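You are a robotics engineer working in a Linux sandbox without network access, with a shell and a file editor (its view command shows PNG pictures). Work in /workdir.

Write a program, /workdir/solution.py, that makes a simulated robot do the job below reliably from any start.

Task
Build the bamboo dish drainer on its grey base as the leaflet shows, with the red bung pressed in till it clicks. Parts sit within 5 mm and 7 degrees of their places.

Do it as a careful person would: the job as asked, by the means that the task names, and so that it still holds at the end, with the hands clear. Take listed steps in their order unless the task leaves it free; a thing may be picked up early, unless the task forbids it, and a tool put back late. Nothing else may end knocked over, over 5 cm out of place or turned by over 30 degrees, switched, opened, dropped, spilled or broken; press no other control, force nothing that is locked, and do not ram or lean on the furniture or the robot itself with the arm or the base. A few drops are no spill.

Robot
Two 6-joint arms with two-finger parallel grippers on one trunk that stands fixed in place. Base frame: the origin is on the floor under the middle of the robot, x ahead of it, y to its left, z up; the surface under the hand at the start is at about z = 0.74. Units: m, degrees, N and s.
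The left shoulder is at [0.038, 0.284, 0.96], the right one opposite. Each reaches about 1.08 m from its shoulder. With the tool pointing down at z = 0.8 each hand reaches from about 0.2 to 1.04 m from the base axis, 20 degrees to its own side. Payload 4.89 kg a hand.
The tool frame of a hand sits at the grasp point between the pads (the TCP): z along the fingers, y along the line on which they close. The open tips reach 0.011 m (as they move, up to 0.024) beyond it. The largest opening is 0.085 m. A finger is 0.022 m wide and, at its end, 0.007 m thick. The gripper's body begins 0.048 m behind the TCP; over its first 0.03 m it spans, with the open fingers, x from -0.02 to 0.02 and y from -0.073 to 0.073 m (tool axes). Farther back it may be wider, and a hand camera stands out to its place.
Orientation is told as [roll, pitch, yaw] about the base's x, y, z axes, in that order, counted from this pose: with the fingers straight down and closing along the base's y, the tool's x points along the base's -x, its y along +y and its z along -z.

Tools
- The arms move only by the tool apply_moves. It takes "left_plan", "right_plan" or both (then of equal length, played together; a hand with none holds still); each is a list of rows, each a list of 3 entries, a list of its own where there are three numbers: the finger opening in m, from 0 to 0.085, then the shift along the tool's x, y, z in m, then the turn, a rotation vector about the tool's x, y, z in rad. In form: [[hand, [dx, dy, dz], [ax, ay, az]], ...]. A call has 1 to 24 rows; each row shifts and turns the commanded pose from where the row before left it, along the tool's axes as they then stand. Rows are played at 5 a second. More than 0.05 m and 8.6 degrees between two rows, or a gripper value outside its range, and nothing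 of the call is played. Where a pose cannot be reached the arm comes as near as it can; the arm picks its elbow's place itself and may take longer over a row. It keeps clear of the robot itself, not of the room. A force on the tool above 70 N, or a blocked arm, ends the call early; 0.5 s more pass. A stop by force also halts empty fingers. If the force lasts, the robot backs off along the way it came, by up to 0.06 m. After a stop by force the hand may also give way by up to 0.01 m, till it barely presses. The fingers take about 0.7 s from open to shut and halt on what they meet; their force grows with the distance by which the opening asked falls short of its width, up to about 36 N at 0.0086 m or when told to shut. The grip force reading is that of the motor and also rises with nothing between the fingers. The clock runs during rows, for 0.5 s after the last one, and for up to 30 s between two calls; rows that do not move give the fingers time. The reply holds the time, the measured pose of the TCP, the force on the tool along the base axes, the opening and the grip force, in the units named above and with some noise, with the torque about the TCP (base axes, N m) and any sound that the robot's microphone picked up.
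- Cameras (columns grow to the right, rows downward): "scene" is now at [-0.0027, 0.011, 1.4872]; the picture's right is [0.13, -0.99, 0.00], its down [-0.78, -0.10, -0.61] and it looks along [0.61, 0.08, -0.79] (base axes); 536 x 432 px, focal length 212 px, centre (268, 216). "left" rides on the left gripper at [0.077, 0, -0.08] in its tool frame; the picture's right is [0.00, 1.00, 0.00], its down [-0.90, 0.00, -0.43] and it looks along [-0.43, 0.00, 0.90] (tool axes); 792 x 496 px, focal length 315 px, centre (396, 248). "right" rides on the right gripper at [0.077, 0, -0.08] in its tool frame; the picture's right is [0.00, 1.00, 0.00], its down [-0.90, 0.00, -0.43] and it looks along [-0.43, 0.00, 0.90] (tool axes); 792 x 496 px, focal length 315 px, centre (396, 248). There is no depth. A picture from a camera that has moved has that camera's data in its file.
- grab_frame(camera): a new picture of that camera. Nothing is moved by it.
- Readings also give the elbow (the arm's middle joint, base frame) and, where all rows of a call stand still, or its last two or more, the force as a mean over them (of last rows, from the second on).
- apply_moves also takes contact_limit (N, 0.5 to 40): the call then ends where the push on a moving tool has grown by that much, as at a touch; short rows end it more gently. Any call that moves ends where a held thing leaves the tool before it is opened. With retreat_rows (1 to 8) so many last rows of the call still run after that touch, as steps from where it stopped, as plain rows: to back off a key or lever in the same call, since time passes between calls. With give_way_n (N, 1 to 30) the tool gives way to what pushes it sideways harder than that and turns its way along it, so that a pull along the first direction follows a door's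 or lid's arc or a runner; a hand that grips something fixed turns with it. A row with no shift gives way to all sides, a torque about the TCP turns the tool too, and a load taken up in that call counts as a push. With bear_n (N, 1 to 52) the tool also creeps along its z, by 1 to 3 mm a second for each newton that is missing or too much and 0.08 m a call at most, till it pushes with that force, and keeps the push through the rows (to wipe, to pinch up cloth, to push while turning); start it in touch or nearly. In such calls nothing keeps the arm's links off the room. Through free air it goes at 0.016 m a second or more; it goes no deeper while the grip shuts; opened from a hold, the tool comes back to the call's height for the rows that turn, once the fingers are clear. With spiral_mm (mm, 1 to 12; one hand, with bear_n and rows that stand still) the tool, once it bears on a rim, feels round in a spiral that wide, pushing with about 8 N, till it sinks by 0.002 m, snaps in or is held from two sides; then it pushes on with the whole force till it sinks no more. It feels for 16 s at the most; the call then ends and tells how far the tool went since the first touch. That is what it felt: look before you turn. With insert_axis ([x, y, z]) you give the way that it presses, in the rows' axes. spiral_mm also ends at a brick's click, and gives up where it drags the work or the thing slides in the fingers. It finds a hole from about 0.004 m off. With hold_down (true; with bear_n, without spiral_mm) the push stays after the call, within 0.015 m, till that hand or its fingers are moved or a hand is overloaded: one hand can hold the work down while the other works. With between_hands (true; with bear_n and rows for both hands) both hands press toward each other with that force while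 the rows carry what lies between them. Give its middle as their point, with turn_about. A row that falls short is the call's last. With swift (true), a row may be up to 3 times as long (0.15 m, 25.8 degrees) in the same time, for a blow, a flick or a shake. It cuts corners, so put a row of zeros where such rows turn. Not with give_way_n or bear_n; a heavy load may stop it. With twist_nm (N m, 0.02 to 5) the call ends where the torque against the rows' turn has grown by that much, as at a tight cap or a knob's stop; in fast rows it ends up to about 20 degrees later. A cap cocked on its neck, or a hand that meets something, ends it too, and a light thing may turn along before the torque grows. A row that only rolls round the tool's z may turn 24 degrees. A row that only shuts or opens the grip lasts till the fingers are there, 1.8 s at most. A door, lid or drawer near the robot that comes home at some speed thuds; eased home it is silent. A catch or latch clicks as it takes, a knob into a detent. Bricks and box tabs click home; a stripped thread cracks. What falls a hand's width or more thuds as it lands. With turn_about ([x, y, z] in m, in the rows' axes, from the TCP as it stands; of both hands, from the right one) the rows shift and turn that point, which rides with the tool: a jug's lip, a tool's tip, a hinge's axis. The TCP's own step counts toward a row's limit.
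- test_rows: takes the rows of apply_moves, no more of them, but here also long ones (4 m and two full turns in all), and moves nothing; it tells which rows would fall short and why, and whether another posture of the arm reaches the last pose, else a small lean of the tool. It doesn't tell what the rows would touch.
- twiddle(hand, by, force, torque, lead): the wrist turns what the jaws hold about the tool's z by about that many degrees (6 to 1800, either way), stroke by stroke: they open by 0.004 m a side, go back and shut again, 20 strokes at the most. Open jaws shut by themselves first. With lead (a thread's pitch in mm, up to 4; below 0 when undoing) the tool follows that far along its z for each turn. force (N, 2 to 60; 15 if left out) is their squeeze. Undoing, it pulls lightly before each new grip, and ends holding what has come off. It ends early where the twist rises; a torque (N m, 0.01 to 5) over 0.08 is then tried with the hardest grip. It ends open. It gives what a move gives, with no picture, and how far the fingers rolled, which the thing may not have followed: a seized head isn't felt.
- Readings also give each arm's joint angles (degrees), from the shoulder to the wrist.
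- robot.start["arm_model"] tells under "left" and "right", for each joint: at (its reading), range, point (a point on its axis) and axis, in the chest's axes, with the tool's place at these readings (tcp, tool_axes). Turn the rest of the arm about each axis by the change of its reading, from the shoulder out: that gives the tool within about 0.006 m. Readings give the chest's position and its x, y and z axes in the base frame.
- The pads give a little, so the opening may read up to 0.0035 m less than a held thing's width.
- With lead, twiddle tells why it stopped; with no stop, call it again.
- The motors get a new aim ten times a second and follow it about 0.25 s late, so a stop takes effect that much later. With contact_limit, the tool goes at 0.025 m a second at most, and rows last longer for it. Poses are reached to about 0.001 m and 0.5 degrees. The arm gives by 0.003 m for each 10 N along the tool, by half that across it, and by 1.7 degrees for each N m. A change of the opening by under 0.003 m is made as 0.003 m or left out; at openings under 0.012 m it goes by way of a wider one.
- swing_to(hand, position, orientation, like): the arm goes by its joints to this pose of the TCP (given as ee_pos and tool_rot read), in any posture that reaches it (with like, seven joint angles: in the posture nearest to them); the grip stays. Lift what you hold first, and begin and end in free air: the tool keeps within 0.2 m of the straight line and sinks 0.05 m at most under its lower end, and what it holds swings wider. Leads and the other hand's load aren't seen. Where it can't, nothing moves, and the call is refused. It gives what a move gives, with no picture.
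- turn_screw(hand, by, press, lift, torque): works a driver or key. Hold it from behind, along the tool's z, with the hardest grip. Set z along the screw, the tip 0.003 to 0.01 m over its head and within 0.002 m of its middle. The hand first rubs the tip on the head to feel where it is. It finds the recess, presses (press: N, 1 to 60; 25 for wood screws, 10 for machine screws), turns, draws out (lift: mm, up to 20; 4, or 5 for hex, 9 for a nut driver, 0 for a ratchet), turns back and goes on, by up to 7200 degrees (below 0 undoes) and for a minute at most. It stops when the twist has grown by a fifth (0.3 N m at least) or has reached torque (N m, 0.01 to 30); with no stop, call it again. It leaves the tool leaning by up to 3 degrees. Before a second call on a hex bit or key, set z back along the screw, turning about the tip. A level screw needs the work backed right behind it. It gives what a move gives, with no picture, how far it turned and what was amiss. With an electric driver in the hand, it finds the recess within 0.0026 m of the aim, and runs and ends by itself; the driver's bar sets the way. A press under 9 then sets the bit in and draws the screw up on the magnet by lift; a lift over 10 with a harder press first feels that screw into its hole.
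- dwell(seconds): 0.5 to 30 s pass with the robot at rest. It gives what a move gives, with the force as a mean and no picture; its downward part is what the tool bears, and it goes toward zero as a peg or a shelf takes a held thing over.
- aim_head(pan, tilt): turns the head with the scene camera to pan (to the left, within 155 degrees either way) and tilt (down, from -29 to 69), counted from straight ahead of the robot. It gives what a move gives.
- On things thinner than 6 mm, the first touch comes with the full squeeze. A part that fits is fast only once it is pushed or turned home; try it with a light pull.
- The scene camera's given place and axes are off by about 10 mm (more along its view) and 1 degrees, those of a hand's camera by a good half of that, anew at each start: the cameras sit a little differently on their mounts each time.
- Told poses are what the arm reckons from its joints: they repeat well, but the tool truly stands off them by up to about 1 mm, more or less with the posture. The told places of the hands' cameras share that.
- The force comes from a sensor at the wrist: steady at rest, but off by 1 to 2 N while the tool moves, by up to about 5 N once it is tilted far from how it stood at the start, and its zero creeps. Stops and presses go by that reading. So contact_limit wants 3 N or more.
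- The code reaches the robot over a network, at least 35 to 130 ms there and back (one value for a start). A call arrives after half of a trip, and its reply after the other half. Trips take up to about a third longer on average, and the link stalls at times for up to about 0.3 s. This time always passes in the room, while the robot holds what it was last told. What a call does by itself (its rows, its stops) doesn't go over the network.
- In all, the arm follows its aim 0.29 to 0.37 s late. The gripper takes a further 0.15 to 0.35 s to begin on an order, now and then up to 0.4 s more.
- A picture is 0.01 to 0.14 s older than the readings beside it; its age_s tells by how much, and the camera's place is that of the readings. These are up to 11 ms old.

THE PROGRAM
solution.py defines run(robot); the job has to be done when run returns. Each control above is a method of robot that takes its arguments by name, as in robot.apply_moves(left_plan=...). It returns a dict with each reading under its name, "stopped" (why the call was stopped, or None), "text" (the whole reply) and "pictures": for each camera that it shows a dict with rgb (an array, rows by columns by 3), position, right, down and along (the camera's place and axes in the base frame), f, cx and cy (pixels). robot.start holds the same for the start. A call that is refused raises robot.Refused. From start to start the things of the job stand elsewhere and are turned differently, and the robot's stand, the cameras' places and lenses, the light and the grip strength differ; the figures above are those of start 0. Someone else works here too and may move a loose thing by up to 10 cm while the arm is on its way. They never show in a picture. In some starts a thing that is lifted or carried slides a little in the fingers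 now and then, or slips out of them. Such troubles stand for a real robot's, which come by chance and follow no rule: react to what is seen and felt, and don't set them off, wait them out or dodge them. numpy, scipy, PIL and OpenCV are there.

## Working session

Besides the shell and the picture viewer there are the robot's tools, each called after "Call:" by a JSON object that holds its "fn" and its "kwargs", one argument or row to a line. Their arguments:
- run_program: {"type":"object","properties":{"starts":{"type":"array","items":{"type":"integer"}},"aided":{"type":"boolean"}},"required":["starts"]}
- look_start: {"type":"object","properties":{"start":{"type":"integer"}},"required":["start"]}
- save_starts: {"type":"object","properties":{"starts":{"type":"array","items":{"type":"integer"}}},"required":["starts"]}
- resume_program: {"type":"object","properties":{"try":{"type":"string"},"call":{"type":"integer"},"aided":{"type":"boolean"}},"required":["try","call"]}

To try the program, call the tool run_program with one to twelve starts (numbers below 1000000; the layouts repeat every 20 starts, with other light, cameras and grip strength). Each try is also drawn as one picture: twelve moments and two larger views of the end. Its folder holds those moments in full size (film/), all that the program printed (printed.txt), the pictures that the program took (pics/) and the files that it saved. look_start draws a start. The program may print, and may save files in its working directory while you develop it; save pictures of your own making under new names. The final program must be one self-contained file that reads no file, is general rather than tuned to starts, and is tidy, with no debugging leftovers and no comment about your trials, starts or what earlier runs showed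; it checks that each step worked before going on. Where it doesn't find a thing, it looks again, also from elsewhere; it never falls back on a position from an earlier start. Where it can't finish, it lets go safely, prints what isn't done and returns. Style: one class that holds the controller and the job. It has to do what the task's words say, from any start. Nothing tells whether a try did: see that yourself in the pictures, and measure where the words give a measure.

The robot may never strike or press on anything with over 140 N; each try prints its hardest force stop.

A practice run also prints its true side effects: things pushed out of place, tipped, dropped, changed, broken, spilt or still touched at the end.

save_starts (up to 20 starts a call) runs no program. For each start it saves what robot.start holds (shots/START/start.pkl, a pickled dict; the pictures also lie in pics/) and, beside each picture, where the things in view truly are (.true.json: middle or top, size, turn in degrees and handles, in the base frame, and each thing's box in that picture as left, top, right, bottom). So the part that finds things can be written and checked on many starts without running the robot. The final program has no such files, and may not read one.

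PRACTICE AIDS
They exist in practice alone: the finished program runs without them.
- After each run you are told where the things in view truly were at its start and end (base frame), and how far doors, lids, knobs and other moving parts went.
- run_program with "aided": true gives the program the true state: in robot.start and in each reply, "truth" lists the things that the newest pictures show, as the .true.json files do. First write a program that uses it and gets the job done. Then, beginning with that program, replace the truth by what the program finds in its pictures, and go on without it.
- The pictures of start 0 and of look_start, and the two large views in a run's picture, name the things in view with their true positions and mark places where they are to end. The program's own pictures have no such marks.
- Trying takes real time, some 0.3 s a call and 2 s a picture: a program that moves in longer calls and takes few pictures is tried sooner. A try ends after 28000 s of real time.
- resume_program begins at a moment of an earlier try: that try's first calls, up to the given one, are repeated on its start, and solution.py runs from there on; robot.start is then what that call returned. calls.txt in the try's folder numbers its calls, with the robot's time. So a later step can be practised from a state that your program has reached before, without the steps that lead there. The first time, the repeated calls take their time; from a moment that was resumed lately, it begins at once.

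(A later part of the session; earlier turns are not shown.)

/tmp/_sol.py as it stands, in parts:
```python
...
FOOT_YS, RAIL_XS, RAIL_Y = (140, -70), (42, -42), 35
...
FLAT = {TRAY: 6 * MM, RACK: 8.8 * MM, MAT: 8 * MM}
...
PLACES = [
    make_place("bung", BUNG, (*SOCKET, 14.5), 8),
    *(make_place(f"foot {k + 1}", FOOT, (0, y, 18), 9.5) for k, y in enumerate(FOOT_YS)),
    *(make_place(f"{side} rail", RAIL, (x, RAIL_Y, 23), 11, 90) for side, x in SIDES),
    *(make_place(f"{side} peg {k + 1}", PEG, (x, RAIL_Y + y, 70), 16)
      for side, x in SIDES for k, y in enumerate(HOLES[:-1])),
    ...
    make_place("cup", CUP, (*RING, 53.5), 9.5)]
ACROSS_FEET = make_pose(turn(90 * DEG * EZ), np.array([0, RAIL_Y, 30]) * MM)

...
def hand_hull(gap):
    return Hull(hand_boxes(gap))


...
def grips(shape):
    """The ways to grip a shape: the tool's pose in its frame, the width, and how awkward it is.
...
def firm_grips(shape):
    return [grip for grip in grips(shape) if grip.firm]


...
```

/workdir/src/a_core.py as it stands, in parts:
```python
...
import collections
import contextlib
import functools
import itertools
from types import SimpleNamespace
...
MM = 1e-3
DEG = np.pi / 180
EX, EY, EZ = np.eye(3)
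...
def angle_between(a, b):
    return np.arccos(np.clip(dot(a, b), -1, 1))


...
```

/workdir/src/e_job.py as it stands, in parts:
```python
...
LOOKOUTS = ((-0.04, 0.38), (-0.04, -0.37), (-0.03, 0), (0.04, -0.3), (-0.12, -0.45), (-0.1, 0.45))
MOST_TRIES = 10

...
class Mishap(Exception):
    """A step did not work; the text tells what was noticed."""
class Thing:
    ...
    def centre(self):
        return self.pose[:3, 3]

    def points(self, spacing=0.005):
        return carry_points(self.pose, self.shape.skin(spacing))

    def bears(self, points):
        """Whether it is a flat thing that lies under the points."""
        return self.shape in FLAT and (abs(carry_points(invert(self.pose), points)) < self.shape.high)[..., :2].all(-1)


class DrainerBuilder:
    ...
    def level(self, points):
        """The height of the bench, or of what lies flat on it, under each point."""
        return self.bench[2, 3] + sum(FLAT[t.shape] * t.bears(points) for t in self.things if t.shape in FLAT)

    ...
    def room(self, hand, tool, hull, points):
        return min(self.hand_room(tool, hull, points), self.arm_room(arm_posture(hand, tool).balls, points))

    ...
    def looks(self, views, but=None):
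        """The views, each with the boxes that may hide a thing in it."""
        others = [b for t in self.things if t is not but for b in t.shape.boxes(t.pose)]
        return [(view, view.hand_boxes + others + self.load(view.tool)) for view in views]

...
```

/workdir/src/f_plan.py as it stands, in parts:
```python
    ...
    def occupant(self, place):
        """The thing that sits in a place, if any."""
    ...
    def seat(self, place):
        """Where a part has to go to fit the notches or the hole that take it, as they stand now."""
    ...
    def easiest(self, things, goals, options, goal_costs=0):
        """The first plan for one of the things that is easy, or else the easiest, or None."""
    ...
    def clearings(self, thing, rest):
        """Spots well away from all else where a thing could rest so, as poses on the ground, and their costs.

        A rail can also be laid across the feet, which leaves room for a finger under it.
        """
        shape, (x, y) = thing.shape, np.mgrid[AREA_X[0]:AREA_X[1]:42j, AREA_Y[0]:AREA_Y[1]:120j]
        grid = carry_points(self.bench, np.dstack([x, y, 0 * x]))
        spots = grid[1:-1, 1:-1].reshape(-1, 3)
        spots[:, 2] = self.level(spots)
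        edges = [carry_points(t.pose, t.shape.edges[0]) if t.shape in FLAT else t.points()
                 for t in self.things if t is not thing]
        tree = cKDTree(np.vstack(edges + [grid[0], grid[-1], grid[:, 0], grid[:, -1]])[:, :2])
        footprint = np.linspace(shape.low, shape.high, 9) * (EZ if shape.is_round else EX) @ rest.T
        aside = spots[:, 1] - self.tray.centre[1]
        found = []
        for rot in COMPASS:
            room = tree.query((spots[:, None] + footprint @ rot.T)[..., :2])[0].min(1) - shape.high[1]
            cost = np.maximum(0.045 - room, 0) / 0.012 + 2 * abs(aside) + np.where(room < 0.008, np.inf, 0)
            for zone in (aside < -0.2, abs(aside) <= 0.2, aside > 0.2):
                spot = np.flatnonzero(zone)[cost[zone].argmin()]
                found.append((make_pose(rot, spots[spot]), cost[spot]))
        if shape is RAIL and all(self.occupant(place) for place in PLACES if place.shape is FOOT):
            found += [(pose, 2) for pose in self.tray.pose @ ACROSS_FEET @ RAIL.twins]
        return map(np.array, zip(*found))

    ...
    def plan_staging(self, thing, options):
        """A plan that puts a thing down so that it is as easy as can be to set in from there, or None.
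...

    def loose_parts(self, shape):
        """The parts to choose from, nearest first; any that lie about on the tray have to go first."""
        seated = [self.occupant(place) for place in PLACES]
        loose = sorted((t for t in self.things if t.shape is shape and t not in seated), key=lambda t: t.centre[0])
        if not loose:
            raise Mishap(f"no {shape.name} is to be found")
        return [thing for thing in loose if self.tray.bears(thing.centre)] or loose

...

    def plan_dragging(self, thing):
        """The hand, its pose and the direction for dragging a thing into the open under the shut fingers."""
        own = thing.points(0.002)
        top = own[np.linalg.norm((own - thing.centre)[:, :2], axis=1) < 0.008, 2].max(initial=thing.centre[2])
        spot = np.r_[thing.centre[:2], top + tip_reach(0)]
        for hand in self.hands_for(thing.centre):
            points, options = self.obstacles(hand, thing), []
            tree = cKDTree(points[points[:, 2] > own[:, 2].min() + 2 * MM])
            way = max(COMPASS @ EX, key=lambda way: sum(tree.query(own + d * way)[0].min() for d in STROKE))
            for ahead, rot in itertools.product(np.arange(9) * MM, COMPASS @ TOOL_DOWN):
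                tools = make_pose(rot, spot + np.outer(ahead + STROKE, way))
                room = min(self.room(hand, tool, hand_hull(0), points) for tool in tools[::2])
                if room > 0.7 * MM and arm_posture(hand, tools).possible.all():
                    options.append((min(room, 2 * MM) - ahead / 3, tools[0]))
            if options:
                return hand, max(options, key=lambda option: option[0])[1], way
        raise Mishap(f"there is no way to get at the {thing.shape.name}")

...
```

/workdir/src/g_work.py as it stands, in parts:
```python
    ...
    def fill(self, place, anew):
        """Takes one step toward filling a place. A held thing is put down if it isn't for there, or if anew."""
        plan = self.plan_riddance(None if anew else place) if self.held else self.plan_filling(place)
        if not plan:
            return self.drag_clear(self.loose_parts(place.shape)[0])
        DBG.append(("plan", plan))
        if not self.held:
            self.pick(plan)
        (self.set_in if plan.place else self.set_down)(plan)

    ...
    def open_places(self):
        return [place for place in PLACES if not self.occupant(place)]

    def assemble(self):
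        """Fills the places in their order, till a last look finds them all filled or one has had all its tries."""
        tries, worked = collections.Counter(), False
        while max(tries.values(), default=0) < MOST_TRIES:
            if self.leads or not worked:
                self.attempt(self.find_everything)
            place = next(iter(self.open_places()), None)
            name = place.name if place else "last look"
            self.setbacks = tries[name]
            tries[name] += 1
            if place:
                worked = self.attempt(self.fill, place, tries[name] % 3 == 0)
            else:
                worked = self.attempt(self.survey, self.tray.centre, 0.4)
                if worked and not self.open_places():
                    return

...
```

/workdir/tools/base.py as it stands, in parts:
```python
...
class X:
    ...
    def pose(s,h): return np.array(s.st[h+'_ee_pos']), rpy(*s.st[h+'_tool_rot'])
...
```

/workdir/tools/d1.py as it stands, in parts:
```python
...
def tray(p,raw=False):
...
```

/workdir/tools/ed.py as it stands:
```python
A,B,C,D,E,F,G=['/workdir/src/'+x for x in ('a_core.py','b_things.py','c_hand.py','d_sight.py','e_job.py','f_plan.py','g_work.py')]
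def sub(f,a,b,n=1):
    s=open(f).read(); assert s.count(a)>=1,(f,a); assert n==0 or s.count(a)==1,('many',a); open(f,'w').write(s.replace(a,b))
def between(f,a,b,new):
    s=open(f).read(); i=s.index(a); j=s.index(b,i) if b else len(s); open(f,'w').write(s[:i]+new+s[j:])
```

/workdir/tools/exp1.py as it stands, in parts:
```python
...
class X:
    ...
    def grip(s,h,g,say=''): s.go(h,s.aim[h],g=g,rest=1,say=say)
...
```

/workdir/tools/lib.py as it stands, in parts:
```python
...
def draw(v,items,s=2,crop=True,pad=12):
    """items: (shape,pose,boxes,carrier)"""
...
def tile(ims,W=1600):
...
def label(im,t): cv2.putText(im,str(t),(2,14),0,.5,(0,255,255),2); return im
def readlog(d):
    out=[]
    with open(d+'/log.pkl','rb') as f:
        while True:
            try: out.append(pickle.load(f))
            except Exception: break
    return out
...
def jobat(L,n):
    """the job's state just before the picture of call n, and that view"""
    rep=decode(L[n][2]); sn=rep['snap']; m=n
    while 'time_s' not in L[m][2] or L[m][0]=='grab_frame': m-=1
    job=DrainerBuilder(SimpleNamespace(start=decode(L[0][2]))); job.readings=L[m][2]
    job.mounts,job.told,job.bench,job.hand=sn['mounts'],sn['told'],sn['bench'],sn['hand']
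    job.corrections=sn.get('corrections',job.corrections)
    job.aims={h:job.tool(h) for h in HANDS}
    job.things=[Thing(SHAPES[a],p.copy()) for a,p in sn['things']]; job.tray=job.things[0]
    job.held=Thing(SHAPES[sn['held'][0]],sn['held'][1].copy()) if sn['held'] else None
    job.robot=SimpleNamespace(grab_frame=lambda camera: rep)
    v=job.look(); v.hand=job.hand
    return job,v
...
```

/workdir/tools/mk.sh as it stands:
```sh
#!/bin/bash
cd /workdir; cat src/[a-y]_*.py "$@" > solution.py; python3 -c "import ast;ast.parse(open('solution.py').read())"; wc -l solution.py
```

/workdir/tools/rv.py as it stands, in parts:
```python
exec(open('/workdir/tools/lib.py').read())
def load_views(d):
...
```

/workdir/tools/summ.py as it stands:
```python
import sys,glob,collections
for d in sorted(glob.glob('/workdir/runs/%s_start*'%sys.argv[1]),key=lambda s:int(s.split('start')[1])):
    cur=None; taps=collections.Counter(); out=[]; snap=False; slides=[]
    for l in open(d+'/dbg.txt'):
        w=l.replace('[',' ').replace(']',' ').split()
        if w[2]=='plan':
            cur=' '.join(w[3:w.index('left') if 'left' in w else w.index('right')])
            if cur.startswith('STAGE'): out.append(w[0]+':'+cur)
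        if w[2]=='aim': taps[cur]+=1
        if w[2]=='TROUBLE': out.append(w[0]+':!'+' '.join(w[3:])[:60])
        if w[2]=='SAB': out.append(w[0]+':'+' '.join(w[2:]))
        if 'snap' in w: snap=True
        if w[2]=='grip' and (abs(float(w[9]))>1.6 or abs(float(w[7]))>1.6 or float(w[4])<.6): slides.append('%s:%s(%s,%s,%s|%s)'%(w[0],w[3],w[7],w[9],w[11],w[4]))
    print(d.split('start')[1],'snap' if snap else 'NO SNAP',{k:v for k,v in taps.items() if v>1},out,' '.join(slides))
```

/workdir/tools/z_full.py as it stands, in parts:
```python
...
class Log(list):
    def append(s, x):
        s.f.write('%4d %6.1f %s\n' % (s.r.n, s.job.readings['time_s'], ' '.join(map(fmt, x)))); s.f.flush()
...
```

Call:
{"fn": "run_program", "kwargs": {
  "starts": [308,309,310,312,315,317,318,319]
}}

```text
start 308: the program ran to its end; ended at 589 s after 271 calls; force stops 0; side effects: none; picture: runs/020_start308/film.png
truly, at the start (base frame, m): notched drainer foot middle [0.481, 0.486, 0.752], turned 100.0 degrees; drilled drainer rail middle [0.5, 0.421, 0.761], turned 0.0 degrees; notched drainer foot middle [0.471, 0.274, 0.76], turned -124.0 degrees; drilled drainer rail middle [0.5, 0.369, 0.761], turned 0.0 degrees; plate peg middle [0.595, -0.28, 0.799], turned -83.0 degrees; plate peg middle [0.601, -0.33, 0.799], turned -83.0 degrees; plate peg middle [0.542, -0.236, 0.799], turned -83.0 degrees; plate peg middle [0.548, -0.286, 0.799], turned -83.0 degrees; plate peg middle [0.554, -0.336, 0.799], turned -83.0 degrees; tall glass post middle [0.59, -0.231, 0.823], turned -83.0 degrees; plate peg middle [0.559, -0.385, 0.799], turned -83.0 degrees; plate peg middle [0.494, -0.242, 0.799], turned -83.0 degrees; plate peg middle [0.5, -0.291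, 0.799], turned -83.0 degrees; plate peg middle [0.506, -0.341, 0.799], turned -83.0 degrees; plate peg middle [0.512, -0.391, 0.799], turned -83.0 degrees; tall glass post middle [0.607, -0.38, 0.823], turned -83.0 degrees
truly, at the end (base frame, m): notched drainer foot middle [0.53, -0.062, 0.758], turned -90.0 degrees; drilled drainer rail middle [0.487, 0.044, 0.763], turned -90.0 degrees; notched drainer foot middle [0.529, 0.149, 0.758], turned -90.0 degrees; drilled drainer rail middle [0.571, 0.044, 0.763], turned -90.0 degrees; plate peg middle [0.487, 0.028, 0.81], turned 5.0 degrees; plate peg middle [0.487, -0.004, 0.81], turned -11.0 degrees; plate peg middle [0.571, -0.004, 0.81], turned -37.0 degrees; plate peg middle [0.487, 0.124, 0.81], turned -31.0 degrees; plate peg middle [0.487, 0.092, 0.81], turned -18.0 degrees; tall glass post middle [0.571, -0.036, 0.834], turned -64.0 degrees; plate peg middle [0.487, 0.06, 0.81], turned -8.0 degrees; plate peg middle [0.571, 0.124, 0.81], turned -60.0 degrees; plate peg middle [0.571, 0.092, 0.81], turned -30.0 degrees; plate peg middle [0.571, 0.06, 0.81], turned -10.0 degrees; plate peg middle [0.571, 0.028, 0.81], turned -29.0 degrees; tall glass post middle [0.487, -0.036, 0.834], turned -48.0 degrees
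The bung has clicked home.
Trouble: the foot has left the fingers
Trouble: the peg has left the fingers
The drainer is built.
calls 271 t 589.4

start 309: the program ran to its end; ended at 609 s after 285 calls; force stops 0; side effects: none; picture: runs/020_start309/film.png
truly, at the start (base frame, m): notched drainer foot middle [0.48, 0.317, 0.76], turned -90.0 degrees; drilled drainer rail middle [0.5, 0.421, 0.761], turned 0.0 degrees; notched drainer foot middle [0.48, 0.265, 0.76], turned -90.0 degrees; drilled drainer rail middle [0.5, 0.369, 0.761], turned 0.0 degrees; plate peg middle [0.607, -0.306, 0.799], turned -85.0 degrees; plate peg middle [0.612, -0.356, 0.799], turned -85.0 degrees; plate peg middle [0.555, -0.261, 0.799], turned -85.0 degrees; plate peg middle [0.559, -0.31, 0.799], turned -85.0 degrees; plate peg middle [0.564, -0.36, 0.799], turned -85.0 degrees; tall glass post middle [0.603, -0.257, 0.823], turned -85.0 degrees; plate peg middle [0.568, -0.41, 0.799], turned -85.0 degrees; plate peg middle [0.507, -0.265, 0.799], turned -85.0 degrees; plate peg middle [0.512, -0.314, 0.799], turned -85.0 degrees; plate peg middle [0.516, -0.364, 0.799], turned -85.0 degrees; plate peg middle [0.52, -0.414, 0.799], turned -85.0 degrees; tall glass post middle [0.616, -0.406, 0.823], turned -85.0 degrees
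truly, at the end (base frame, m): notched drainer foot middle [0.531, -0.061, 0.758], turned -90.0 degrees; drilled drainer rail middle [0.573, 0.044, 0.763], turned 90.0 degrees; notched drainer foot middle [0.53, 0.149, 0.758], turned -90.0 degrees; drilled drainer rail middle [0.489, 0.044, 0.763], turned -90.0 degrees; plate peg middle [0.489, 0.028, 0.81], turned 16.0 degrees; plate peg middle [0.489, -0.005, 0.81], turned 10.0 degrees; plate peg middle [0.573, -0.004, 0.81], turned -24.0 degrees; plate peg middle [0.489, 0.124, 0.81], turned -31.0 degrees; plate peg middle [0.489, 0.092, 0.81], turned -11.0 degrees; tall glass post middle [0.573, -0.036, 0.834], turned -54.0 degrees; plate peg middle [0.489, 0.06, 0.81], turned -12.0 degrees; plate peg middle [0.573, 0.124, 0.81], turned -51.0 degrees; plate peg middle [0.573, 0.092, 0.81], turned -23.0 degrees; plate peg middle [0.573, 0.06, 0.81], turned -18.0 degrees; plate peg middle [0.573, 0.028, 0.81], turned -12.0 degrees; tall glass post middle [0.489, -0.036, 0.834], turned -36.0 degrees
The bung has clicked home.
Trouble: the rail has left the fingers
Trouble: the peg has left the fingers
Trouble: the near peg 1 doesn't sit in its place
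The drainer is built.
calls 285 t 608.5

start 310: the program ran to its end; ended at 604 s after 271 calls; force stops 0; side effects: none; picture: runs/020_start310/film.png
truly, at the start (base frame, m): notched drainer foot middle [0.53, 0.367, 0.76], turned -90.0 degrees; drilled drainer rail middle [0.55, 0.471, 0.761], turned 0.0 degrees; notched drainer foot middle [0.518, 0.3, 0.76], turned -80.0 degrees; drilled drainer rail middle [0.55, 0.419, 0.761], turned 0.0 degrees; plate peg middle [0.62, -0.243, 0.799], turned -88.0 degrees; plate peg middle [0.622, -0.293, 0.799], turned -88.0 degrees; plate peg middle [0.57, -0.195, 0.799], turned -88.0 degrees; plate peg middle [0.572, -0.245, 0.799], turned -88.0 degrees; plate peg middle [0.574, -0.295, 0.799], turned -88.0 degrees; tall glass post middle [0.618, -0.193, 0.823], turned -88.0 degrees; plate peg middle [0.575, -0.345, 0.799], turned -88.0 degrees; plate peg middle [0.522, -0.197, 0.799], turned -88.0 degrees; plate peg middle [0.524, -0.247, 0.799], turned -88.0 degrees; plate peg middle [0.526, -0.297, 0.799], turned -88.0 degrees; plate peg middle [0.527, -0.347, 0.799], turned -88.0 degrees; tall glass post middle [0.623, -0.343, 0.823], turned -88.0 degrees
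truly, at the end (base frame, m): notched drainer foot middle [0.58, -0.011, 0.758], turned -90.0 degrees; drilled drainer rail middle [0.622, 0.094, 0.763], turned -90.0 degrees; notched drainer foot middle [0.58, 0.199, 0.758], turned -90.0 degrees; drilled drainer rail middle [0.538, 0.094, 0.763], turned -90.0 degrees; plate peg middle [0.539, 0.079, 0.81], turned -71.0 degrees; plate peg middle [0.538, 0.046, 0.81], turned -21.0 degrees; plate peg middle [0.621, 0.046, 0.81], turned -51.0 degrees; plate peg middle [0.538, 0.174, 0.81], turned -45.0 degrees; plate peg middle [0.538, 0.142, 0.81], turned -20.0 degrees; tall glass post middle [0.621, 0.014, 0.834], turned -66.0 degrees; plate peg middle [0.538, 0.11, 0.81], turned -39.0 degrees; plate peg middle [0.621, 0.174, 0.81], turned -64.0 degrees; plate peg middle [0.622, 0.142, 0.81], turned -25.0 degrees; plate peg middle [0.621, 0.11, 0.81], turned -37.0 degrees; plate peg middle [0.621, 0.078, 0.81], turned -13.0 degrees; tall glass post middle [0.538, 0.014, 0.834], turned -45.0 degrees
The bung has clicked home.
Trouble: the rail has left the fingers
Trouble: the peg has left the fingers
The drainer is built.
calls 271 t 603.8

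start 312: the program ran to its end; ended at 412 s after 105 calls; force stops 0; side effects: none; picture: runs/020_start312/film.png
truly, at the start (base frame, m): notched drainer foot middle [0.626, 0.411, 0.76], turned -95.0 degrees; drilled drainer rail middle [0.656, 0.513, 0.761], turned -5.0 degrees; notched drainer foot middle [0.622, 0.359, 0.76], turned -95.0 degrees; drilled drainer rail middle [0.651, 0.461, 0.761], turned -5.0 degrees; plate peg middle [0.758, -0.187, 0.799], turned -92.0 degrees; plate peg middle [0.755, -0.237, 0.799], turned -92.0 degrees; plate peg middle [0.712, -0.135, 0.799], turned -92.0 degrees; plate peg middle [0.71, -0.185, 0.799], turned -92.0 degrees; plate peg middle [0.708, -0.235, 0.799], turned -92.0 degrees; tall glass post middle [0.76, -0.137, 0.823], turned -92.0 degrees; plate peg middle [0.705, -0.284, 0.799], turned -92.0 degrees; plate peg middle [0.664, -0.133, 0.799], turned -92.0 degrees; plate peg middle [0.662, -0.183, 0.799], turned -92.0 degrees; plate peg middle [0.66, -0.233, 0.799], turned -92.0 degrees; plate peg middle [0.657, -0.282, 0.799], turned -92.0 degrees; tall glass post middle [0.753, -0.287, 0.823], turned -92.0 degrees
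truly, at the end (base frame, m): notched drainer foot middle [0.626, 0.411, 0.76], turned -95.0 degrees; drilled drainer rail middle [0.656, 0.513, 0.761], turned -5.0 degrees; notched drainer foot middle [0.622, 0.359, 0.76], turned -95.0 degrees; drilled drainer rail middle [0.651, 0.461, 0.761], turned -5.0 degrees; plate peg middle [0.758, -0.187, 0.799], turned -92.0 degrees; plate peg middle [0.755, -0.237, 0.799], turned -92.0 degrees; plate peg middle [0.711, -0.135, 0.799], turned -90.0 degrees; plate peg middle [0.71, -0.185, 0.799], turned -91.0 degrees; plate peg middle [0.708, -0.235, 0.799], turned -92.0 degrees; tall glass post middle [0.76, -0.137, 0.823], turned -92.0 degrees; plate peg middle [0.705, -0.284, 0.799], turned -92.0 degrees; plate peg middle [0.664, -0.133, 0.799], turned -92.0 degrees; plate peg middle [0.662, -0.183, 0.799], turned -92.0 degrees; plate peg middle [0.66, -0.233, 0.799], turned -92.0 degrees; plate peg middle [0.657, -0.282, 0.799], turned -92.0 degrees; tall glass post middle [0.753, -0.287, 0.823], turned -92.0 degrees
Trouble: the bung has left the fingers
Trouble: there is no way to get at the bung
Trouble: there is no way to get at the bung
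Trouble: there is no way to get at the bung
Trouble: there is no way to get at the bung
Trouble: there is no way to get at the bung
Trouble: there is no way to get at the bung
Trouble: there is no way to get at the bung
Trouble: there is no way to get at the bung
Trouble: there is no way to get at the bung
Not in place: bung, foot 1, foot 2, far rail, near rail, far peg 1, far peg 2, far peg 3, far peg 4, far peg 5, near peg 1, near peg 2, near peg 3, near peg 4, near peg 5, far post, near post, cup.
calls 105 t 411.8

start 315: the program ran to its end; ended at 595 s after 278 calls; force stops 0; side effects: none; picture: runs/020_start315/film.png
truly, at the start (base frame, m): notched drainer foot middle [0.53, 0.367, 0.76], turned -90.0 degrees; drilled drainer rail middle [0.55, 0.471, 0.761], turned 0.0 degrees; notched drainer foot middle [0.523, 0.292, 0.76], turned 81.0 degrees; drilled drainer rail middle [0.55, 0.419, 0.761], turned 0.0 degrees; plate peg middle [0.634, -0.239, 0.799], turned -87.0 degrees; plate peg middle [0.637, -0.289, 0.799], turned -87.0 degrees; plate peg middle [0.583, -0.192, 0.799], turned -87.0 degrees; plate peg middle [0.586, -0.242, 0.799], turned -87.0 degrees; plate peg middle [0.589, -0.292, 0.799], turned -87.0 degrees; tall glass post middle [0.631, -0.189, 0.823], turned -87.0 degrees; plate peg middle [0.592, -0.342, 0.799], turned -87.0 degrees; plate peg middle [0.535, -0.195, 0.799], turned -87.0 degrees; plate peg middle [0.538, -0.245, 0.799], turned -87.0 degrees; plate peg middle [0.541, -0.295, 0.799], turned -87.0 degrees; plate peg middle [0.544, -0.345, 0.799], turned -87.0 degrees; tall glass post middle [0.64, -0.339, 0.823], turned -87.0 degrees
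truly, at the end (base frame, m): notched drainer foot middle [0.581, -0.011, 0.758], turned -90.0 degrees; drilled drainer rail middle [0.539, 0.094, 0.763], turned -90.0 degrees; notched drainer foot middle [0.581, 0.199, 0.758], turned 90.0 degrees; drilled drainer rail middle [0.623, 0.094, 0.763], turned -90.0 degrees; plate peg middle [0.54, 0.078, 0.81], turned -88.0 degrees; plate peg middle [0.54, 0.046, 0.81], turned -3.0 degrees; plate peg middle [0.623, 0.046, 0.81], turned -39.0 degrees; plate peg middle [0.54, 0.174, 0.81], turned -44.0 degrees; plate peg middle [0.54, 0.142, 0.81], turned -26.0 degrees; tall glass post middle [0.623, 0.014, 0.834], turned -133.0 degrees; plate peg middle [0.54, 0.11, 0.81], turned -14.0 degrees; plate peg middle [0.623, 0.174, 0.81], turned -66.0 degrees; plate peg middle [0.623, 0.142, 0.81], turned -24.0 degrees; plate peg middle [0.623, 0.11, 0.81], turned -23.0 degrees; plate peg middle [0.623, 0.078, 0.81], turned -42.0 degrees; tall glass post middle [0.54, 0.014, 0.834], turned -57.0 degrees
Trouble: the bung has left the fingers
The bung has clicked home.
Trouble: the post has left the fingers
The drainer is built.
calls 278 t 595.5

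start 317: the program ran to its end; ended at 926 s after 384 calls; force stops 0; side effects: none; picture: runs/020_start317/film.png
truly, at the start (base frame, m): notched drainer foot middle [0.68, 0.417, 0.76], turned -90.0 degrees; drilled drainer rail middle [0.7, 0.521, 0.761], turned 0.0 degrees; notched drainer foot middle [0.699, 0.582, 0.749], turned 88.0 degrees; drilled drainer rail middle [0.7, 0.469, 0.761], turned 0.0 degrees; plate peg middle [0.805, -0.202, 0.799], turned -90.0 degrees; plate peg middle [0.805, -0.252, 0.799], turned -90.0 degrees; plate peg middle [0.757, -0.152, 0.799], turned -90.0 degrees; plate peg middle [0.757, -0.202, 0.799], turned -90.0 degrees; plate peg middle [0.757, -0.252, 0.799], turned -90.0 degrees; tall glass post middle [0.805, -0.152, 0.823], turned -90.0 degrees; plate peg middle [0.757, -0.302, 0.799], turned -90.0 degrees; plate peg middle [0.709, -0.152, 0.799], turned -90.0 degrees; plate peg middle [0.709, -0.202, 0.799], turned -90.0 degrees; plate peg middle [0.709, -0.252, 0.799], turned -90.0 degrees; plate peg middle [0.709, -0.302, 0.799], turned -90.0 degrees; tall glass post middle [0.805, -0.302, 0.823], turned -90.0 degrees
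truly, at the end (base frame, m): notched drainer foot middle [0.731, 0.248, 0.758], turned -90.0 degrees; drilled drainer rail middle [0.773, 0.142, 0.763], turned -90.0 degrees; notched drainer foot middle [0.731, 0.038, 0.758], turned 90.0 degrees; drilled drainer rail middle [0.689, 0.143, 0.763], turned -90.0 degrees; plate peg middle [0.69, 0.094, 0.81], turned -92.0 degrees; plate peg middle [0.69, 0.127, 0.81], turned -73.0 degrees; plate peg middle [0.69, 0.19, 0.81], turned -57.0 degrees; plate peg middle [0.69, 0.223, 0.81], turned -47.0 degrees; plate peg middle [0.773, 0.094, 0.81], turned -71.0 degrees; tall glass post middle [0.773, 0.062, 0.834], turned -70.0 degrees; plate peg middle [0.69, 0.158, 0.81], turned -64.0 degrees; plate peg middle [0.773, 0.158, 0.81], turned -116.0 degrees; plate peg middle [0.773, 0.19, 0.81], turned -112.0 degrees; plate peg middle [0.773, 0.222, 0.81], turned -47.0 degrees; plate peg middle [0.773, 0.126, 0.81], turned -26.0 degrees; tall glass post middle [0.689, 0.062, 0.834], turned -62.0 degrees
The bung has clicked home.
Trouble: the rail has left the fingers
Trouble: the rail has left the fingers
Trouble: the peg has left the fingers
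The drainer is built.
calls 384 t 925.5

start 318: the program ran to its end; ended at 913 s after 389 calls; force stops 0; side effects: none; picture: runs/020_start318/film.png
truly, at the start (base frame, m): notched drainer foot middle [0.63, 0.255, 0.76], turned 87.0 degrees; drilled drainer rail middle [0.7, 0.371, 0.761], turned 0.0 degrees; notched drainer foot middle [0.68, 0.215, 0.76], turned -90.0 degrees; drilled drainer rail middle [0.7, 0.319, 0.761], turned 0.0 degrees; plate peg middle [0.806, -0.35, 0.799], turned -95.0 degrees; plate peg middle [0.802, -0.4, 0.799], turned -95.0 degrees; plate peg middle [0.763, -0.296, 0.799], turned -95.0 degrees; plate peg middle [0.758, -0.346, 0.799], turned -95.0 degrees; plate peg middle [0.754, -0.396, 0.799], turned -95.0 degrees; tall glass post middle [0.81, -0.3, 0.823], turned -95.0 degrees; plate peg middle [0.749, -0.446, 0.799], turned -95.0 degrees; plate peg middle [0.715, -0.292, 0.799], turned -95.0 degrees; plate peg middle [0.71, -0.342, 0.799], turned -95.0 degrees; plate peg middle [0.706, -0.392, 0.799], turned -95.0 degrees; plate peg middle [0.702, -0.441, 0.799], turned -95.0 degrees; tall glass post middle [0.797, -0.45, 0.823], turned -95.0 degrees
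truly, at the end (base frame, m): notched drainer foot middle [0.731, 0.099, 0.758], turned 90.0 degrees; drilled drainer rail middle [0.689, -0.007, 0.763], turned -90.0 degrees; notched drainer foot middle [0.731, -0.111, 0.758], turned -90.0 degrees; drilled drainer rail middle [0.773, -0.006, 0.763], turned -90.0 degrees; plate peg middle [0.689, -0.055, 0.81], turned 4.0 degrees; plate peg middle [0.689, -0.023, 0.81], turned 0.0 degrees; plate peg middle [0.689, 0.009, 0.81], turned -32.0 degrees; plate peg middle [0.689, 0.041, 0.81], turned -30.0 degrees; plate peg middle [0.689, 0.073, 0.81], turned -62.0 degrees; tall glass post middle [0.689, -0.087, 0.834], turned -80.0 degrees; plate peg middle [0.772, -0.054, 0.81], turned -18.0 degrees; plate peg middle [0.773, -0.022, 0.81], turned -52.0 degrees; plate peg middle [0.773, 0.01, 0.81], turned -28.0 degrees; plate peg middle [0.772, 0.042, 0.81], turned -28.0 degrees; plate peg middle [0.772, 0.074, 0.81], turned -71.0 degrees; tall glass post middle [0.773, -0.086, 0.834], turned -68.0 degrees
The bung has clicked home.
Trouble: the rail has left the fingers
Trouble: the peg has left the fingers
The drainer is built.
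calls 389 t 913.4

start 319: the program ran to its end; ended at 594 s after 271 calls; force stops 0; side effects: none; picture: runs/020_start319/film.png
truly, at the start (base frame, m): notched drainer foot middle [0.53, 0.417, 0.76], turned -90.0 degrees; drilled drainer rail middle [0.555, 0.55, 0.761], turned 159.0 degrees; notched drainer foot middle [0.54, 0.354, 0.76], turned 77.0 degrees; drilled drainer rail middle [0.55, 0.469, 0.761], turned 0.0 degrees; plate peg middle [0.633, -0.181, 0.799], turned -87.0 degrees; plate peg middle [0.635, -0.231, 0.799], turned -87.0 degrees; plate peg middle [0.582, -0.133, 0.799], turned -87.0 degrees; plate peg middle [0.585, -0.183, 0.799], turned -87.0 degrees; plate peg middle [0.587, -0.233, 0.799], turned -87.0 degrees; tall glass post middle [0.63, -0.131, 0.823], turned -87.0 degrees; plate peg middle [0.59, -0.283, 0.799], turned -87.0 degrees; plate peg middle [0.535, -0.135, 0.799], turned -87.0 degrees; plate peg middle [0.537, -0.185, 0.799], turned -87.0 degrees; plate peg middle [0.539, -0.235, 0.799], turned -87.0 degrees; plate peg middle [0.542, -0.285, 0.799], turned -87.0 degrees; tall glass post middle [0.638, -0.281, 0.823], turned -87.0 degrees
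truly, at the end (base frame, m): notched drainer foot middle [0.58, 0.249, 0.758], turned -90.0 degrees; drilled drainer rail middle [0.537, 0.144, 0.763], turned 90.0 degrees; notched drainer foot middle [0.58, 0.039, 0.758], turned 90.0 degrees; drilled drainer rail middle [0.621, 0.144, 0.763], turned -90.0 degrees; plate peg middle [0.537, 0.128, 0.81], turned -86.0 degrees; plate peg middle [0.537, 0.096, 0.81], turned -76.0 degrees; plate peg middle [0.621, 0.096, 0.81], turned -43.0 degrees; plate peg middle [0.537, 0.224, 0.81], turned -48.0 degrees; plate peg middle [0.537, 0.192, 0.81], turned -32.0 degrees; tall glass post middle [0.621, 0.064, 0.834], turned -76.0 degrees; plate peg middle [0.537, 0.16, 0.81], turned -27.0 degrees; plate peg middle [0.621, 0.224, 0.81], turned -46.0 degrees; plate peg middle [0.621, 0.192, 0.81], turned 107.0 degrees; plate peg middle [0.621, 0.16, 0.81], turned -30.0 degrees; plate peg middle [0.621, 0.128, 0.81], turned -23.0 degrees; tall glass post middle [0.537, 0.064, 0.834], turned -63.0 degrees
Trouble: the bung has left the fingers
The bung has clicked home.
Trouble: the peg has left the fingers
The drainer is built.
calls 271 t 594.2
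```

```bash
cd /workdir; python3 tools/summ.py 020 | cut -c1-420; grep -v review runs/020_start312/dbg.txt | tail -n +24 | cut -c1-170 | head -22; sed -i 's/job=DrainerBuilder(SimpleNamespace(start=decode(L\[0\]\[2\])))/job=DrainerBuilder(SimpleNamespace(start=decode(L[0][2]),Refused=Replay.Refused))/' tools/lib.py; tail -n +60 tools/lib.py; cat > tools/ovs.py <<'EOF'
# ovs.py run:call:shape ... : overlay of the known things of a shape
exec(open('/workdir/tools/lib.py').read())
ims=[]; LL={}
for a in sys.argv[1:]:
    r,n,s=a.split(':'); r=r.replace('s','_start'); L=LL.setdefault(r,None) or readlog('runs/'+r); LL[r]=L; n=int(n)
    while L[n][0]!='grab_frame': n+=1
    job,v=jobat(L,n); seated=[job.occupant(p) for p in PLACES]
    it=[(t.shape,t.pose,job.looks([v],t)[0][1],np.eye(4)) for t in job.things if t.shape.name==s and t not in seated]
    im=draw(v,it,s=3,pad=60); k=min(1,420/im.shape[0],420/im.shape[1])
    ims.append(label(np.ascontiguousarray(cv2.resize(im,None,fx=k,fy=k,interpolation=cv2.INTER_AREA)),a[1:]))
cv2.imwrite('v/b.png',tile(ims,1280))
EOF
python3 tools/ovs.py 020s312:60:bung 020s312:62:bung 020s312:64:bung
```

```text
308 snap {} ['61:SAB foot 0.12 -42.85 439.46 76.61', '63:!the foot has left the fingers', '70:STAGE foot', '222:SAB peg 0.98 -42.29 -11.01 229.06', '224:!the peg has left the fingers'] 
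309 snap {'bung': 2} ['76:SAB rail 0.17 -17.56 310.02 70.42', '78:!the rail has left the fingers', '171:SAB peg 0.48 -7.15 -101.38 108.29', '173:!the peg has left the fingers', "191:!the near peg 1 doesn't sit in its place"] 
310 snap {} ['72:SAB rail 0.28 -12.43 285.82 70.94', '74:!the rail has left the fingers', '211:SAB peg 0.55 -6.99 -152.56 229.05', '213:!the peg has left the fingers'] 36:bung(-0.82,1.64,0.35|0.84)
312 NO SNAP {} ['29:STAGE bung', '36:SAB bung 0.35 -2.17 -299.84 197.27', '38:!the bung has left the fingers', '45:!there is no way to get at the bung', '52:!there is no way to get at the bung', '60:!there is no way to get at the bung', '67:!there is no way to get at the bung', '74:!there is no way to get at the bung', '81:!there is no way to get at the bung', '89:!there is no way to get at the bung', '96:!there is n
315 snap {'far post': 2} ['35:SAB bung 0.67 -42.7 -154.43 127.01', '37:!the bung has left the fingers', '224:SAB post -0.12 51.08 -247.52 102.42', '226:!the post has left the fingers'] 
317 snap {} ['55:STAGE foot', '66:STAGE foot', '94:SAB rail 0.50 9.8 184.84 69.86', '96:!the rail has left the fingers', '109:!the rail has left the fingers', '116:STAGE rail', '146:STAGE rail', '166:STAGE rail', '184:STAGE rail', '267:SAB peg 0.49 33.23 -213.28 183.58', '269:!the peg has left the fingers'] 173:rail(0.33,1.94,-0.12|0.95)
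318 snap {'near peg 5': 2} ['72:SAB rail 0.11 -26.1 383.79 70.91', '74:!the rail has left the fingers', '92:STAGE rail', '111:STAGE rail', '129:STAGE rail', '148:STAGE rail', '167:STAGE rail', '185:STAGE rail', '321:SAB peg 0.58 4.27 -122.36 228.64', '323:!the peg has left the fingers'] 
319 snap {} ['35:SAB bung 0.53 22.84 -206.67 192.91', '37:!the bung has left the fingers', '121:SAB peg 0.28 -17.38 -180.16 109.03', '123:!the peg has left the fingers'] 
  29   93.5 bung 0.85 550 [ 767.79 -352.26  752.91][-0.02 -0.92 -0.39]
  29   93.5 plan STAGE bung right  c12.8 w26 open [40, 40] at [ 767.79 -352.26  752.91] | lean 23 roll  -76 | lean 25 roll   -9
  36  123.4 SAB bung 0.35 [  -2.17 -299.84  197.27]
  38  127.3 TROUBLE the bung has left the fingers
  45  139.0 bung 0.91 348 [ 687.08 -145.94  766.63][0.7  0.61 0.36]
  45  139.0 TROUBLE there is no way to get at the bung
  52  170.7 TROUBLE there is no way to get at the bung
  60  201.0 TROUBLE there is no way to get at the bung
  67  231.8 TROUBLE there is no way to get at the bung
  74  262.7 TROUBLE there is no way to get at the bung
  81  293.6 TROUBLE there is no way to get at the bung
  89  327.0 TROUBLE there is no way to get at the bung
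  96  358.1 TROUBLE there is no way to get at the bung
 103  388.5 TROUBLE there is no way to get at the bung
    job=DrainerBuilder(SimpleNamespace(start=decode(L[0][2]),Refused=Replay.Refused)); job.readings=L[m][2]
    job.mounts,job.told,job.bench,job.hand=sn['mounts'],sn['told'],sn['bench'],sn['hand']
    job.corrections=sn.get('corrections',job.corrections)
    job.aims={h:job.tool(h) for h in HANDS}
    job.things=[Thing(SHAPES[a],p.copy()) for a,p in sn['things']]; job.tray=job.things[0]
    job.held=Thing(SHAPES[sn['held'][0]],sn['held'][1].copy()) if sn['held'] else None
    job.robot=SimpleNamespace(grab_frame=lambda camera: rep)
    v=job.look(); v.hand=job.hand
    return job,v
def gripset(keep=lambda g: True, part=None):
    G=[g for g in pickle.load(open('/tmp/gripset.pkl','rb')) if keep(g)]
    for g in G if part is None else G[part::2]:
        yield dict(g,v=View(dict(g['pic'],rgb=cv2.imdecode(g['pic']['rgb'],1)),g['mount'],g['tool'],g['gap']))
```

View /workdir/v/b.png

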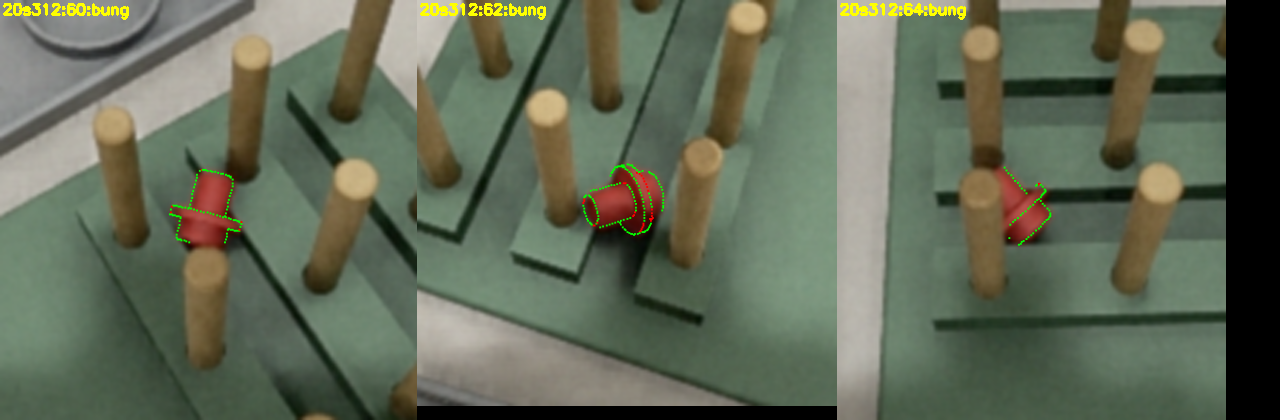

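```bash
cd /workdir; for r in 317 318; do awk '$1>70 && $1<215' runs/020_start$r/dbg.txt | grep -v "review [^r]\|aim\|press\|peg\|grip" | awk '!($3=="review" && $5>0.7)' | cut -c1-160; echo; done;  awk '$1>170 && $1<204' runs/020_start309/dbg.txt | grep -v "review [^p]" | awk '!($3=="review" && $5>0.7 && ($1<183||$1>192))' | cut -c1-160
```

```text
  77  205.7 plan foot 2 left  c2.0 w18 open [32, 32] at [555.11 103.51 751.27] | lean  0 roll  -69 | lean  0 roll   19
  88  227.7 plan far rail left  c0.1 w20 open [34, 34] at [699.99 468.64 760.64] | lean  0 roll  -17 | lean  0 roll  -79
  94  243.4 SAB rail 0.50 [  9.8  184.84  69.86]
  96  247.3 TROUBLE the rail has left the fingers
 103  258.2 rail 0.92 1864 [744.96 311.24 767.64][-0.43 -0.76  0.5 ]
 103  258.2 plan far rail left  c1.0 w20 open [34, 34] at [700.1  520.6  760.64] | lean  0 roll  -21 | lean  0 roll  -79
 109  276.8 err [-69.76 362.97  29.09   0.14  -0.07  86.41]
 109  276.8 TROUBLE the rail has left the fingers
 116  288.5 rail 0.94 1471 [699.53 531.9  758.53][-0.    1.    0.03]
 116  288.5 plan STAGE rail left  c25.1 w26 open [40, 40] at [699.53 531.9  758.53] | lean  2 roll  -21 | lean 66 roll  -82
 128  329.4 review rail 0.21 0.02 530 [-0.2   0.21  0.03 -0.08 -0.02 -0.16]
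 135  346.3 rail 0.96 1571 [725.97 142.5  772.54][-0.01  0.    1.  ]
 135  346.3 plan far rail right  c2.7 w20 open [34, 34] at [725.97 142.5  772.54] | lean 20 roll   62 | lean 20 roll   64
 146  370.9 plan STAGE rail left  c23.7 w26 open [40, 40] at [745.53 310.95 767.27] | lean 30 roll  -45 | lean 66 roll   98
 159  413.0 review rail 0.38 0.07 552 [-1.72 -0.64  0.44 -0.2  -0.66 -0.5 ]
 166  430.2 rail 0.97 1327 [743.89 139.57 779.43][ 1.   -0.01  0.01]
 166  430.2 plan STAGE rail right  c23.2 w26 open [40, 40] at [743.89 139.57 779.43] | lean  1 roll   59 | lean 66 roll   70
 177  474.8 review rail 0.33 0.18 574 [ 1.34  0.54 -1.04  0.07  0.14  0.36]
 184  489.5 rail 0.98 1298 [739.6  142.42 779.43][ 1.   -0.    0.01]
 184  489.5 plan STAGE rail right  c22.8 w26 open [40, 40] at [739.6  142.42 779.43] | lean  0 roll   61 | lean 66 roll   71
 195  522.1 review rail 0.17 0.10 609 [-0.01 -0.39 -0.5  -0.38  0.01  1.28]
 202  536.4 rail 1.00 1560 [730.02 142.68 772.44][-0.02  0.    1.  ]
 202  536.4 plan near rail left  c3.0 w20 open [34, 34] at [730.02 142.68 772.44] | lean  1 roll  -77 | lean  0 roll  103

  72  184.1 SAB rail 0.11 [-26.1  383.79  70.91]
  74  187.9 TROUBLE the rail has left the fingers
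  81  200.4 rail 0.98 1004 [704.87 359.27 756.4 ][-0.04  1.    0.02]
  81  200.4 plan far rail left  c2.8 w20 open [28, 34] at [697.09 318.65 759.92] | lean  0 roll   -3 | lean  0 roll  -68
  92  228.8 plan STAGE rail left  c19.0 w26 open [40, 40] at [704.87 359.27 756.4 ] | lean  1 roll   -4 | lean 66 roll  -75
 104  258.7 review rail 0.38 0.12 560 [ 1.36  0.08 -0.37 -0.13 -0.03 -0.6 ]
 111  275.2 rail 0.97 1225 [738.68  -6.97 778.62][ 1.   -0.    0.02]
 111  275.2 plan STAGE rail right  c20.9 w26 open [40, 40] at [738.68  -6.97 778.62] | lean  1 roll   69 | lean 66 roll   77
 122  308.5 review rail 0.32 0.08 559 [-0.94  0.89 -0.29 -0.36  0.06 -0.1 ]
 129  323.5 rail 0.96 1324 [738.85  -6.5  779.09][1.   0.01 0.02]
 129  323.5 plan STAGE rail right  c22.2 w26 open [40, 40] at [738.85  -6.5  779.09] | lean  1 roll   69 | lean 66 roll   76
 141  357.6 review rail 0.31 0.09 555 [ 0.02  1.35 -0.16 -0.19 -0.05  0.02]
 148  372.6 rail 0.97 1304 [738.92  -6.75 778.64][1.   0.01 0.02]
 148  372.6 plan STAGE rail right  c22.0 w26 open [40, 40] at [738.92  -6.75 778.64] | lean  1 roll   68 | lean 66 roll   76
 160  406.7 review rail 0.28 0.07 549 [-0.04  1.19 -0.08 -0.28  0.09  0.3 ]
 167  421.2 rail 0.90 1325 [740.29  -7.03 778.91][1.   0.01 0.01]
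 167  421.2 plan STAGE rail right  c22.2 w26 open [40, 40] at [740.29  -7.03 778.91] | lean  1 roll -111 | lean 66 roll -104
 179  459.4 review rail 0.33 0.07 551 [-0.84  0.08 -0.71  0.11  0.08  0.13]
 185  470.4 rail 0.95 1095 [738.65  -6.42 778.55][1.   0.   0.01]
 185  470.4 plan STAGE rail right  c22.1 w26 open [40, 40] at [738.65  -6.42 778.55] | lean  0 roll   69 | lean 66 roll   77
 196  502.7 review rail 0.27 0.14 563 [-0.06  0.32 -0.04 -0.22  0.23  0.03]
 203  517.5 rail 0.98 1559 [725.77  -6.92 772.36][-0.01  0.    1.  ]
 203  517.5 plan near rail left  c3.6 w20 open [34, 34] at [725.77  -6.92 772.36] | lean  0 roll  -68 | lean  0 roll  -68

 171  377.2 SAB peg 0.48 [  -7.15 -101.38  108.29]
 173  380.7 TROUBLE the peg has left the fingers
 180  392.7 peg 0.95 267 [522.75 -93.56 795.16][0. 0. 1.]
 180  392.7 plan near peg 1 right  c0.2 w12 open [26, 26] at [522.75 -93.56 795.16] | lean  0 roll   49 | lean  0 roll   49
 187  404.3 grip peg 0.61 0.58 67 [-0.75  0.17 -0.27 -0.09 -0.71 -0.  ]
 187  404.3 aim [0. 0. 0.]
 188  408.8 press 7 [ 0.57  0.24 -0.39  0.07  0.1  -0.14] [-0.8, 1.4, 1.0]  stopped in row 15 (right hand): the force on the tool changed by as much as was aske
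 191  411.9 review peg 0.56 0.45 83 [-0.13 -0.   -0.06 -0.19  0.14  0.  ]
 191  411.9 TROUBLE the near peg 1 doesn't sit in its place
 199  429.0 seated near peg 1 0.90 0.87 246
 199  429.0 plan near peg 2 right  c1.0 w12 open [26, 26] at [ 563.76 -360.43  798.21] | lean  0 roll   -6 | lean  0 roll   21
```

```bash
cd /workdir; cat > /tmp/e1.py <<'EOF'
exec(open('/workdir/tools/ed.py').read())
sub(B,"np.array([0, RAIL_Y, 30]) * MM)","np.array([0, RAIL_Y - 11, 30]) * MM)")
sub(F,"A rail can also be laid across the feet, which leaves room for a finger under it.","A rail can also be laid across the feet, with its notches beside them, which leaves room for a finger under it.")
sub(A,"import contextlib\n","import contextlib\nimport copy\n")
between(F,'    def loose_parts(self, shape):','    def plan_dragging(','''    def loose_things(self):
        """The parts that aren't in a place, nearest first."""
        seated = [self.occupant(place) for place in PLACES]
        return sorted((t for t in self.things if t.shape not in FLAT and t not in seated), key=lambda t: t.centre[0])

    def candidates(self, shape):
        """The parts to choose from; any that lie about on the tray have to go first."""
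        loose = [thing for thing in self.loose_things() if thing.shape is shape]
        if not loose:
            raise Mishap(f"no {shape.name} is to be found")
        return [thing for thing in loose if self.tray.bears(thing.centre)] or loose

    def plan_making_room(self, thing):
        """A plan that puts aside a loose part that keeps the hand from a thing, or None."""
        others = [other for other in self.loose_things() if other is not thing]
        emptied = copy.copy(self)
        emptied.things = [known for known in self.things if known not in others]
        plan = emptied.plan_staging(thing, grips(thing.shape))
        if not plan:
            return None
        tool, hull = thing.pose @ plan.twin @ plan.grip.tool, hand_hull(plan.openings[0])
        others = [other for other in others if hull.room(tool, other.points()) < 5 * MM]
        others.sort(key=lambda other: np.linalg.norm(other.centre - thing.centre))
        return next(filter(None, (self.plan_staging(other, grips(other.shape)) for other in others)), None)

    def plan_filling(self, place):
        """A plan that sets a part into the place, or else one that brings a part nearer to that, or None."""
        shape, loose = place.shape, self.candidates(place.shape)
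        plan = self.easiest(loose, self.seat(place) @ shape.twins, firm_grips(shape))
        if plan:
            plan.place = place
            return plan
        stagings = (self.plan_staging(thing, grips(shape)) for thing in loose)
        return next(filter(None, stagings), None) or self.plan_making_room(loose[0])

''')
sub(G,"self.loose_parts(place.shape)[0]","self.candidates(place.shape)[0]")
sub(G,"self.setbacks = tries[name]","self.setbacks = min(tries[name], 5)")
sub(E,"MOST_TRIES = 10","MOST_TRIES = 16")
EOF
python3 /tmp/e1.py; cat > tools/t_room.py <<'EOF'
exec(open('/workdir/tools/lib.py').read())
L=readlog('runs/020_start312'); n=47
while L[n][0]!='grab_frame': n+=1
job,v=jobat(L,n)
for k in range(12):
    job.setbacks=min(k,5); t=time.time(); p=job.plan_filling(PLACES[0])
    if not p: print('none'); break
    t0=p.thing.pose@p.twin@p.grip.tool; t1=p.goal@p.grip.tool
    print(k,p.place and p.place.name,p.thing.shape.name,p.hand,round(p.cost,1),p.thing.centre*1000,p.goal[:3,3]*1000,p.goal[:3,2],'lean',round(angle_between(t0[:3,2],-EZ)/DEG),round(angle_between(t1[:3,2],-EZ)/DEG),round(time.time()-t,1))
    if p.place: break
    p.thing.pose=p.resting
EOF
export OMP_NUM_THREADS=1; python3 tools/t_room.py
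```

```text
0 None peg right 3.0 [ 711.1  -135.26  798.76] [504.06 103.01 789.96] [0. 0. 1.] lean 1 0 19.4
1 None peg right 3.4 [ 663.63 -132.97  798.73] [652.24 102.89 795.96] [0. 0. 1.] lean 0 0 18.2
2 None bung right 12.2 [ 687.08 -145.94  766.63] [691.8  163.36 757.57] [0.45 0.78 0.42] lean 26 25 5.3
3 bung bung left 9.4 [691.8  163.36 757.57] [629.95 -25.42 754.56] [0. 0. 1.] lean 50 15 0.3
```

```bash
cd /workdir; cat > /tmp/e1.py <<'EOF'
exec(open('/workdir/tools/ed.py').read())
sub(F,'''        A rail can also be laid across the feet, with its notches beside them, which leaves room for a finger under it.
''','''        The tray is only for the part that is due next. A rail can also be laid across the feet,
        with its notches beside them, which leaves room for a finger under it.
''')
sub(F,'''        spots[:, 2] = self.level(spots)
''','''        spots[:, 2] = self.level(spots)
        if not any(place.shape is shape for place in self.open_places()[:1]):
            spots = spots[~self.tray.bears(spots)]
''')
EOF
python3 /tmp/e1.py; export OMP_NUM_THREADS=1; python3 tools/t_room.py; tools/mk.sh tools/z_dev.py tools/z_full.py; sed -n 36,40p runs/020_start312/calls.txt; sed -n 88,93p runs/020_start318/calls.txt; cat tools/z_stop.py
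```

```text
0 None peg right 3.0 [ 711.1  -135.26  798.76] [504.06 103.01 789.96] [0. 0. 1.] lean 1 0 19.0
1 None peg right 3.5 [ 663.63 -132.97  798.73] [533.74 153.41 789.96] [0. 0. 1.] lean 0 0 17.8
2 None bung right 11.8 [ 687.08 -145.94  766.63] [662.11 102.88 757.57] [0.45 0.78 0.42] lean 26 25 5.1
3 bung bung left 9.4 [662.11 102.88 757.57] [629.95 -25.42 754.56] [0. 0. 1.] lean 65 0 0.2
1784 solution.py
36 123.4 s apply_moves
37 125.1 s apply_moves
38 127.3 s apply_moves
39 129.4 s apply_moves
40 131.8 s apply_moves
88 220.9 s grab_frame
89 225.6 s apply_moves
90 227.1 s apply_moves
91 228.8 s apply_moves
92 228.9 s grab_frame
93 238.6 s apply_moves

_fill = DrainerBuilder.fill
def fill(self, place, anew):
    if place and place.name == STOP_AT: raise RuntimeError('stop')
    _fill(self, place, anew)
DrainerBuilder.fill = fill
STOP_AT = 'far rail'
```

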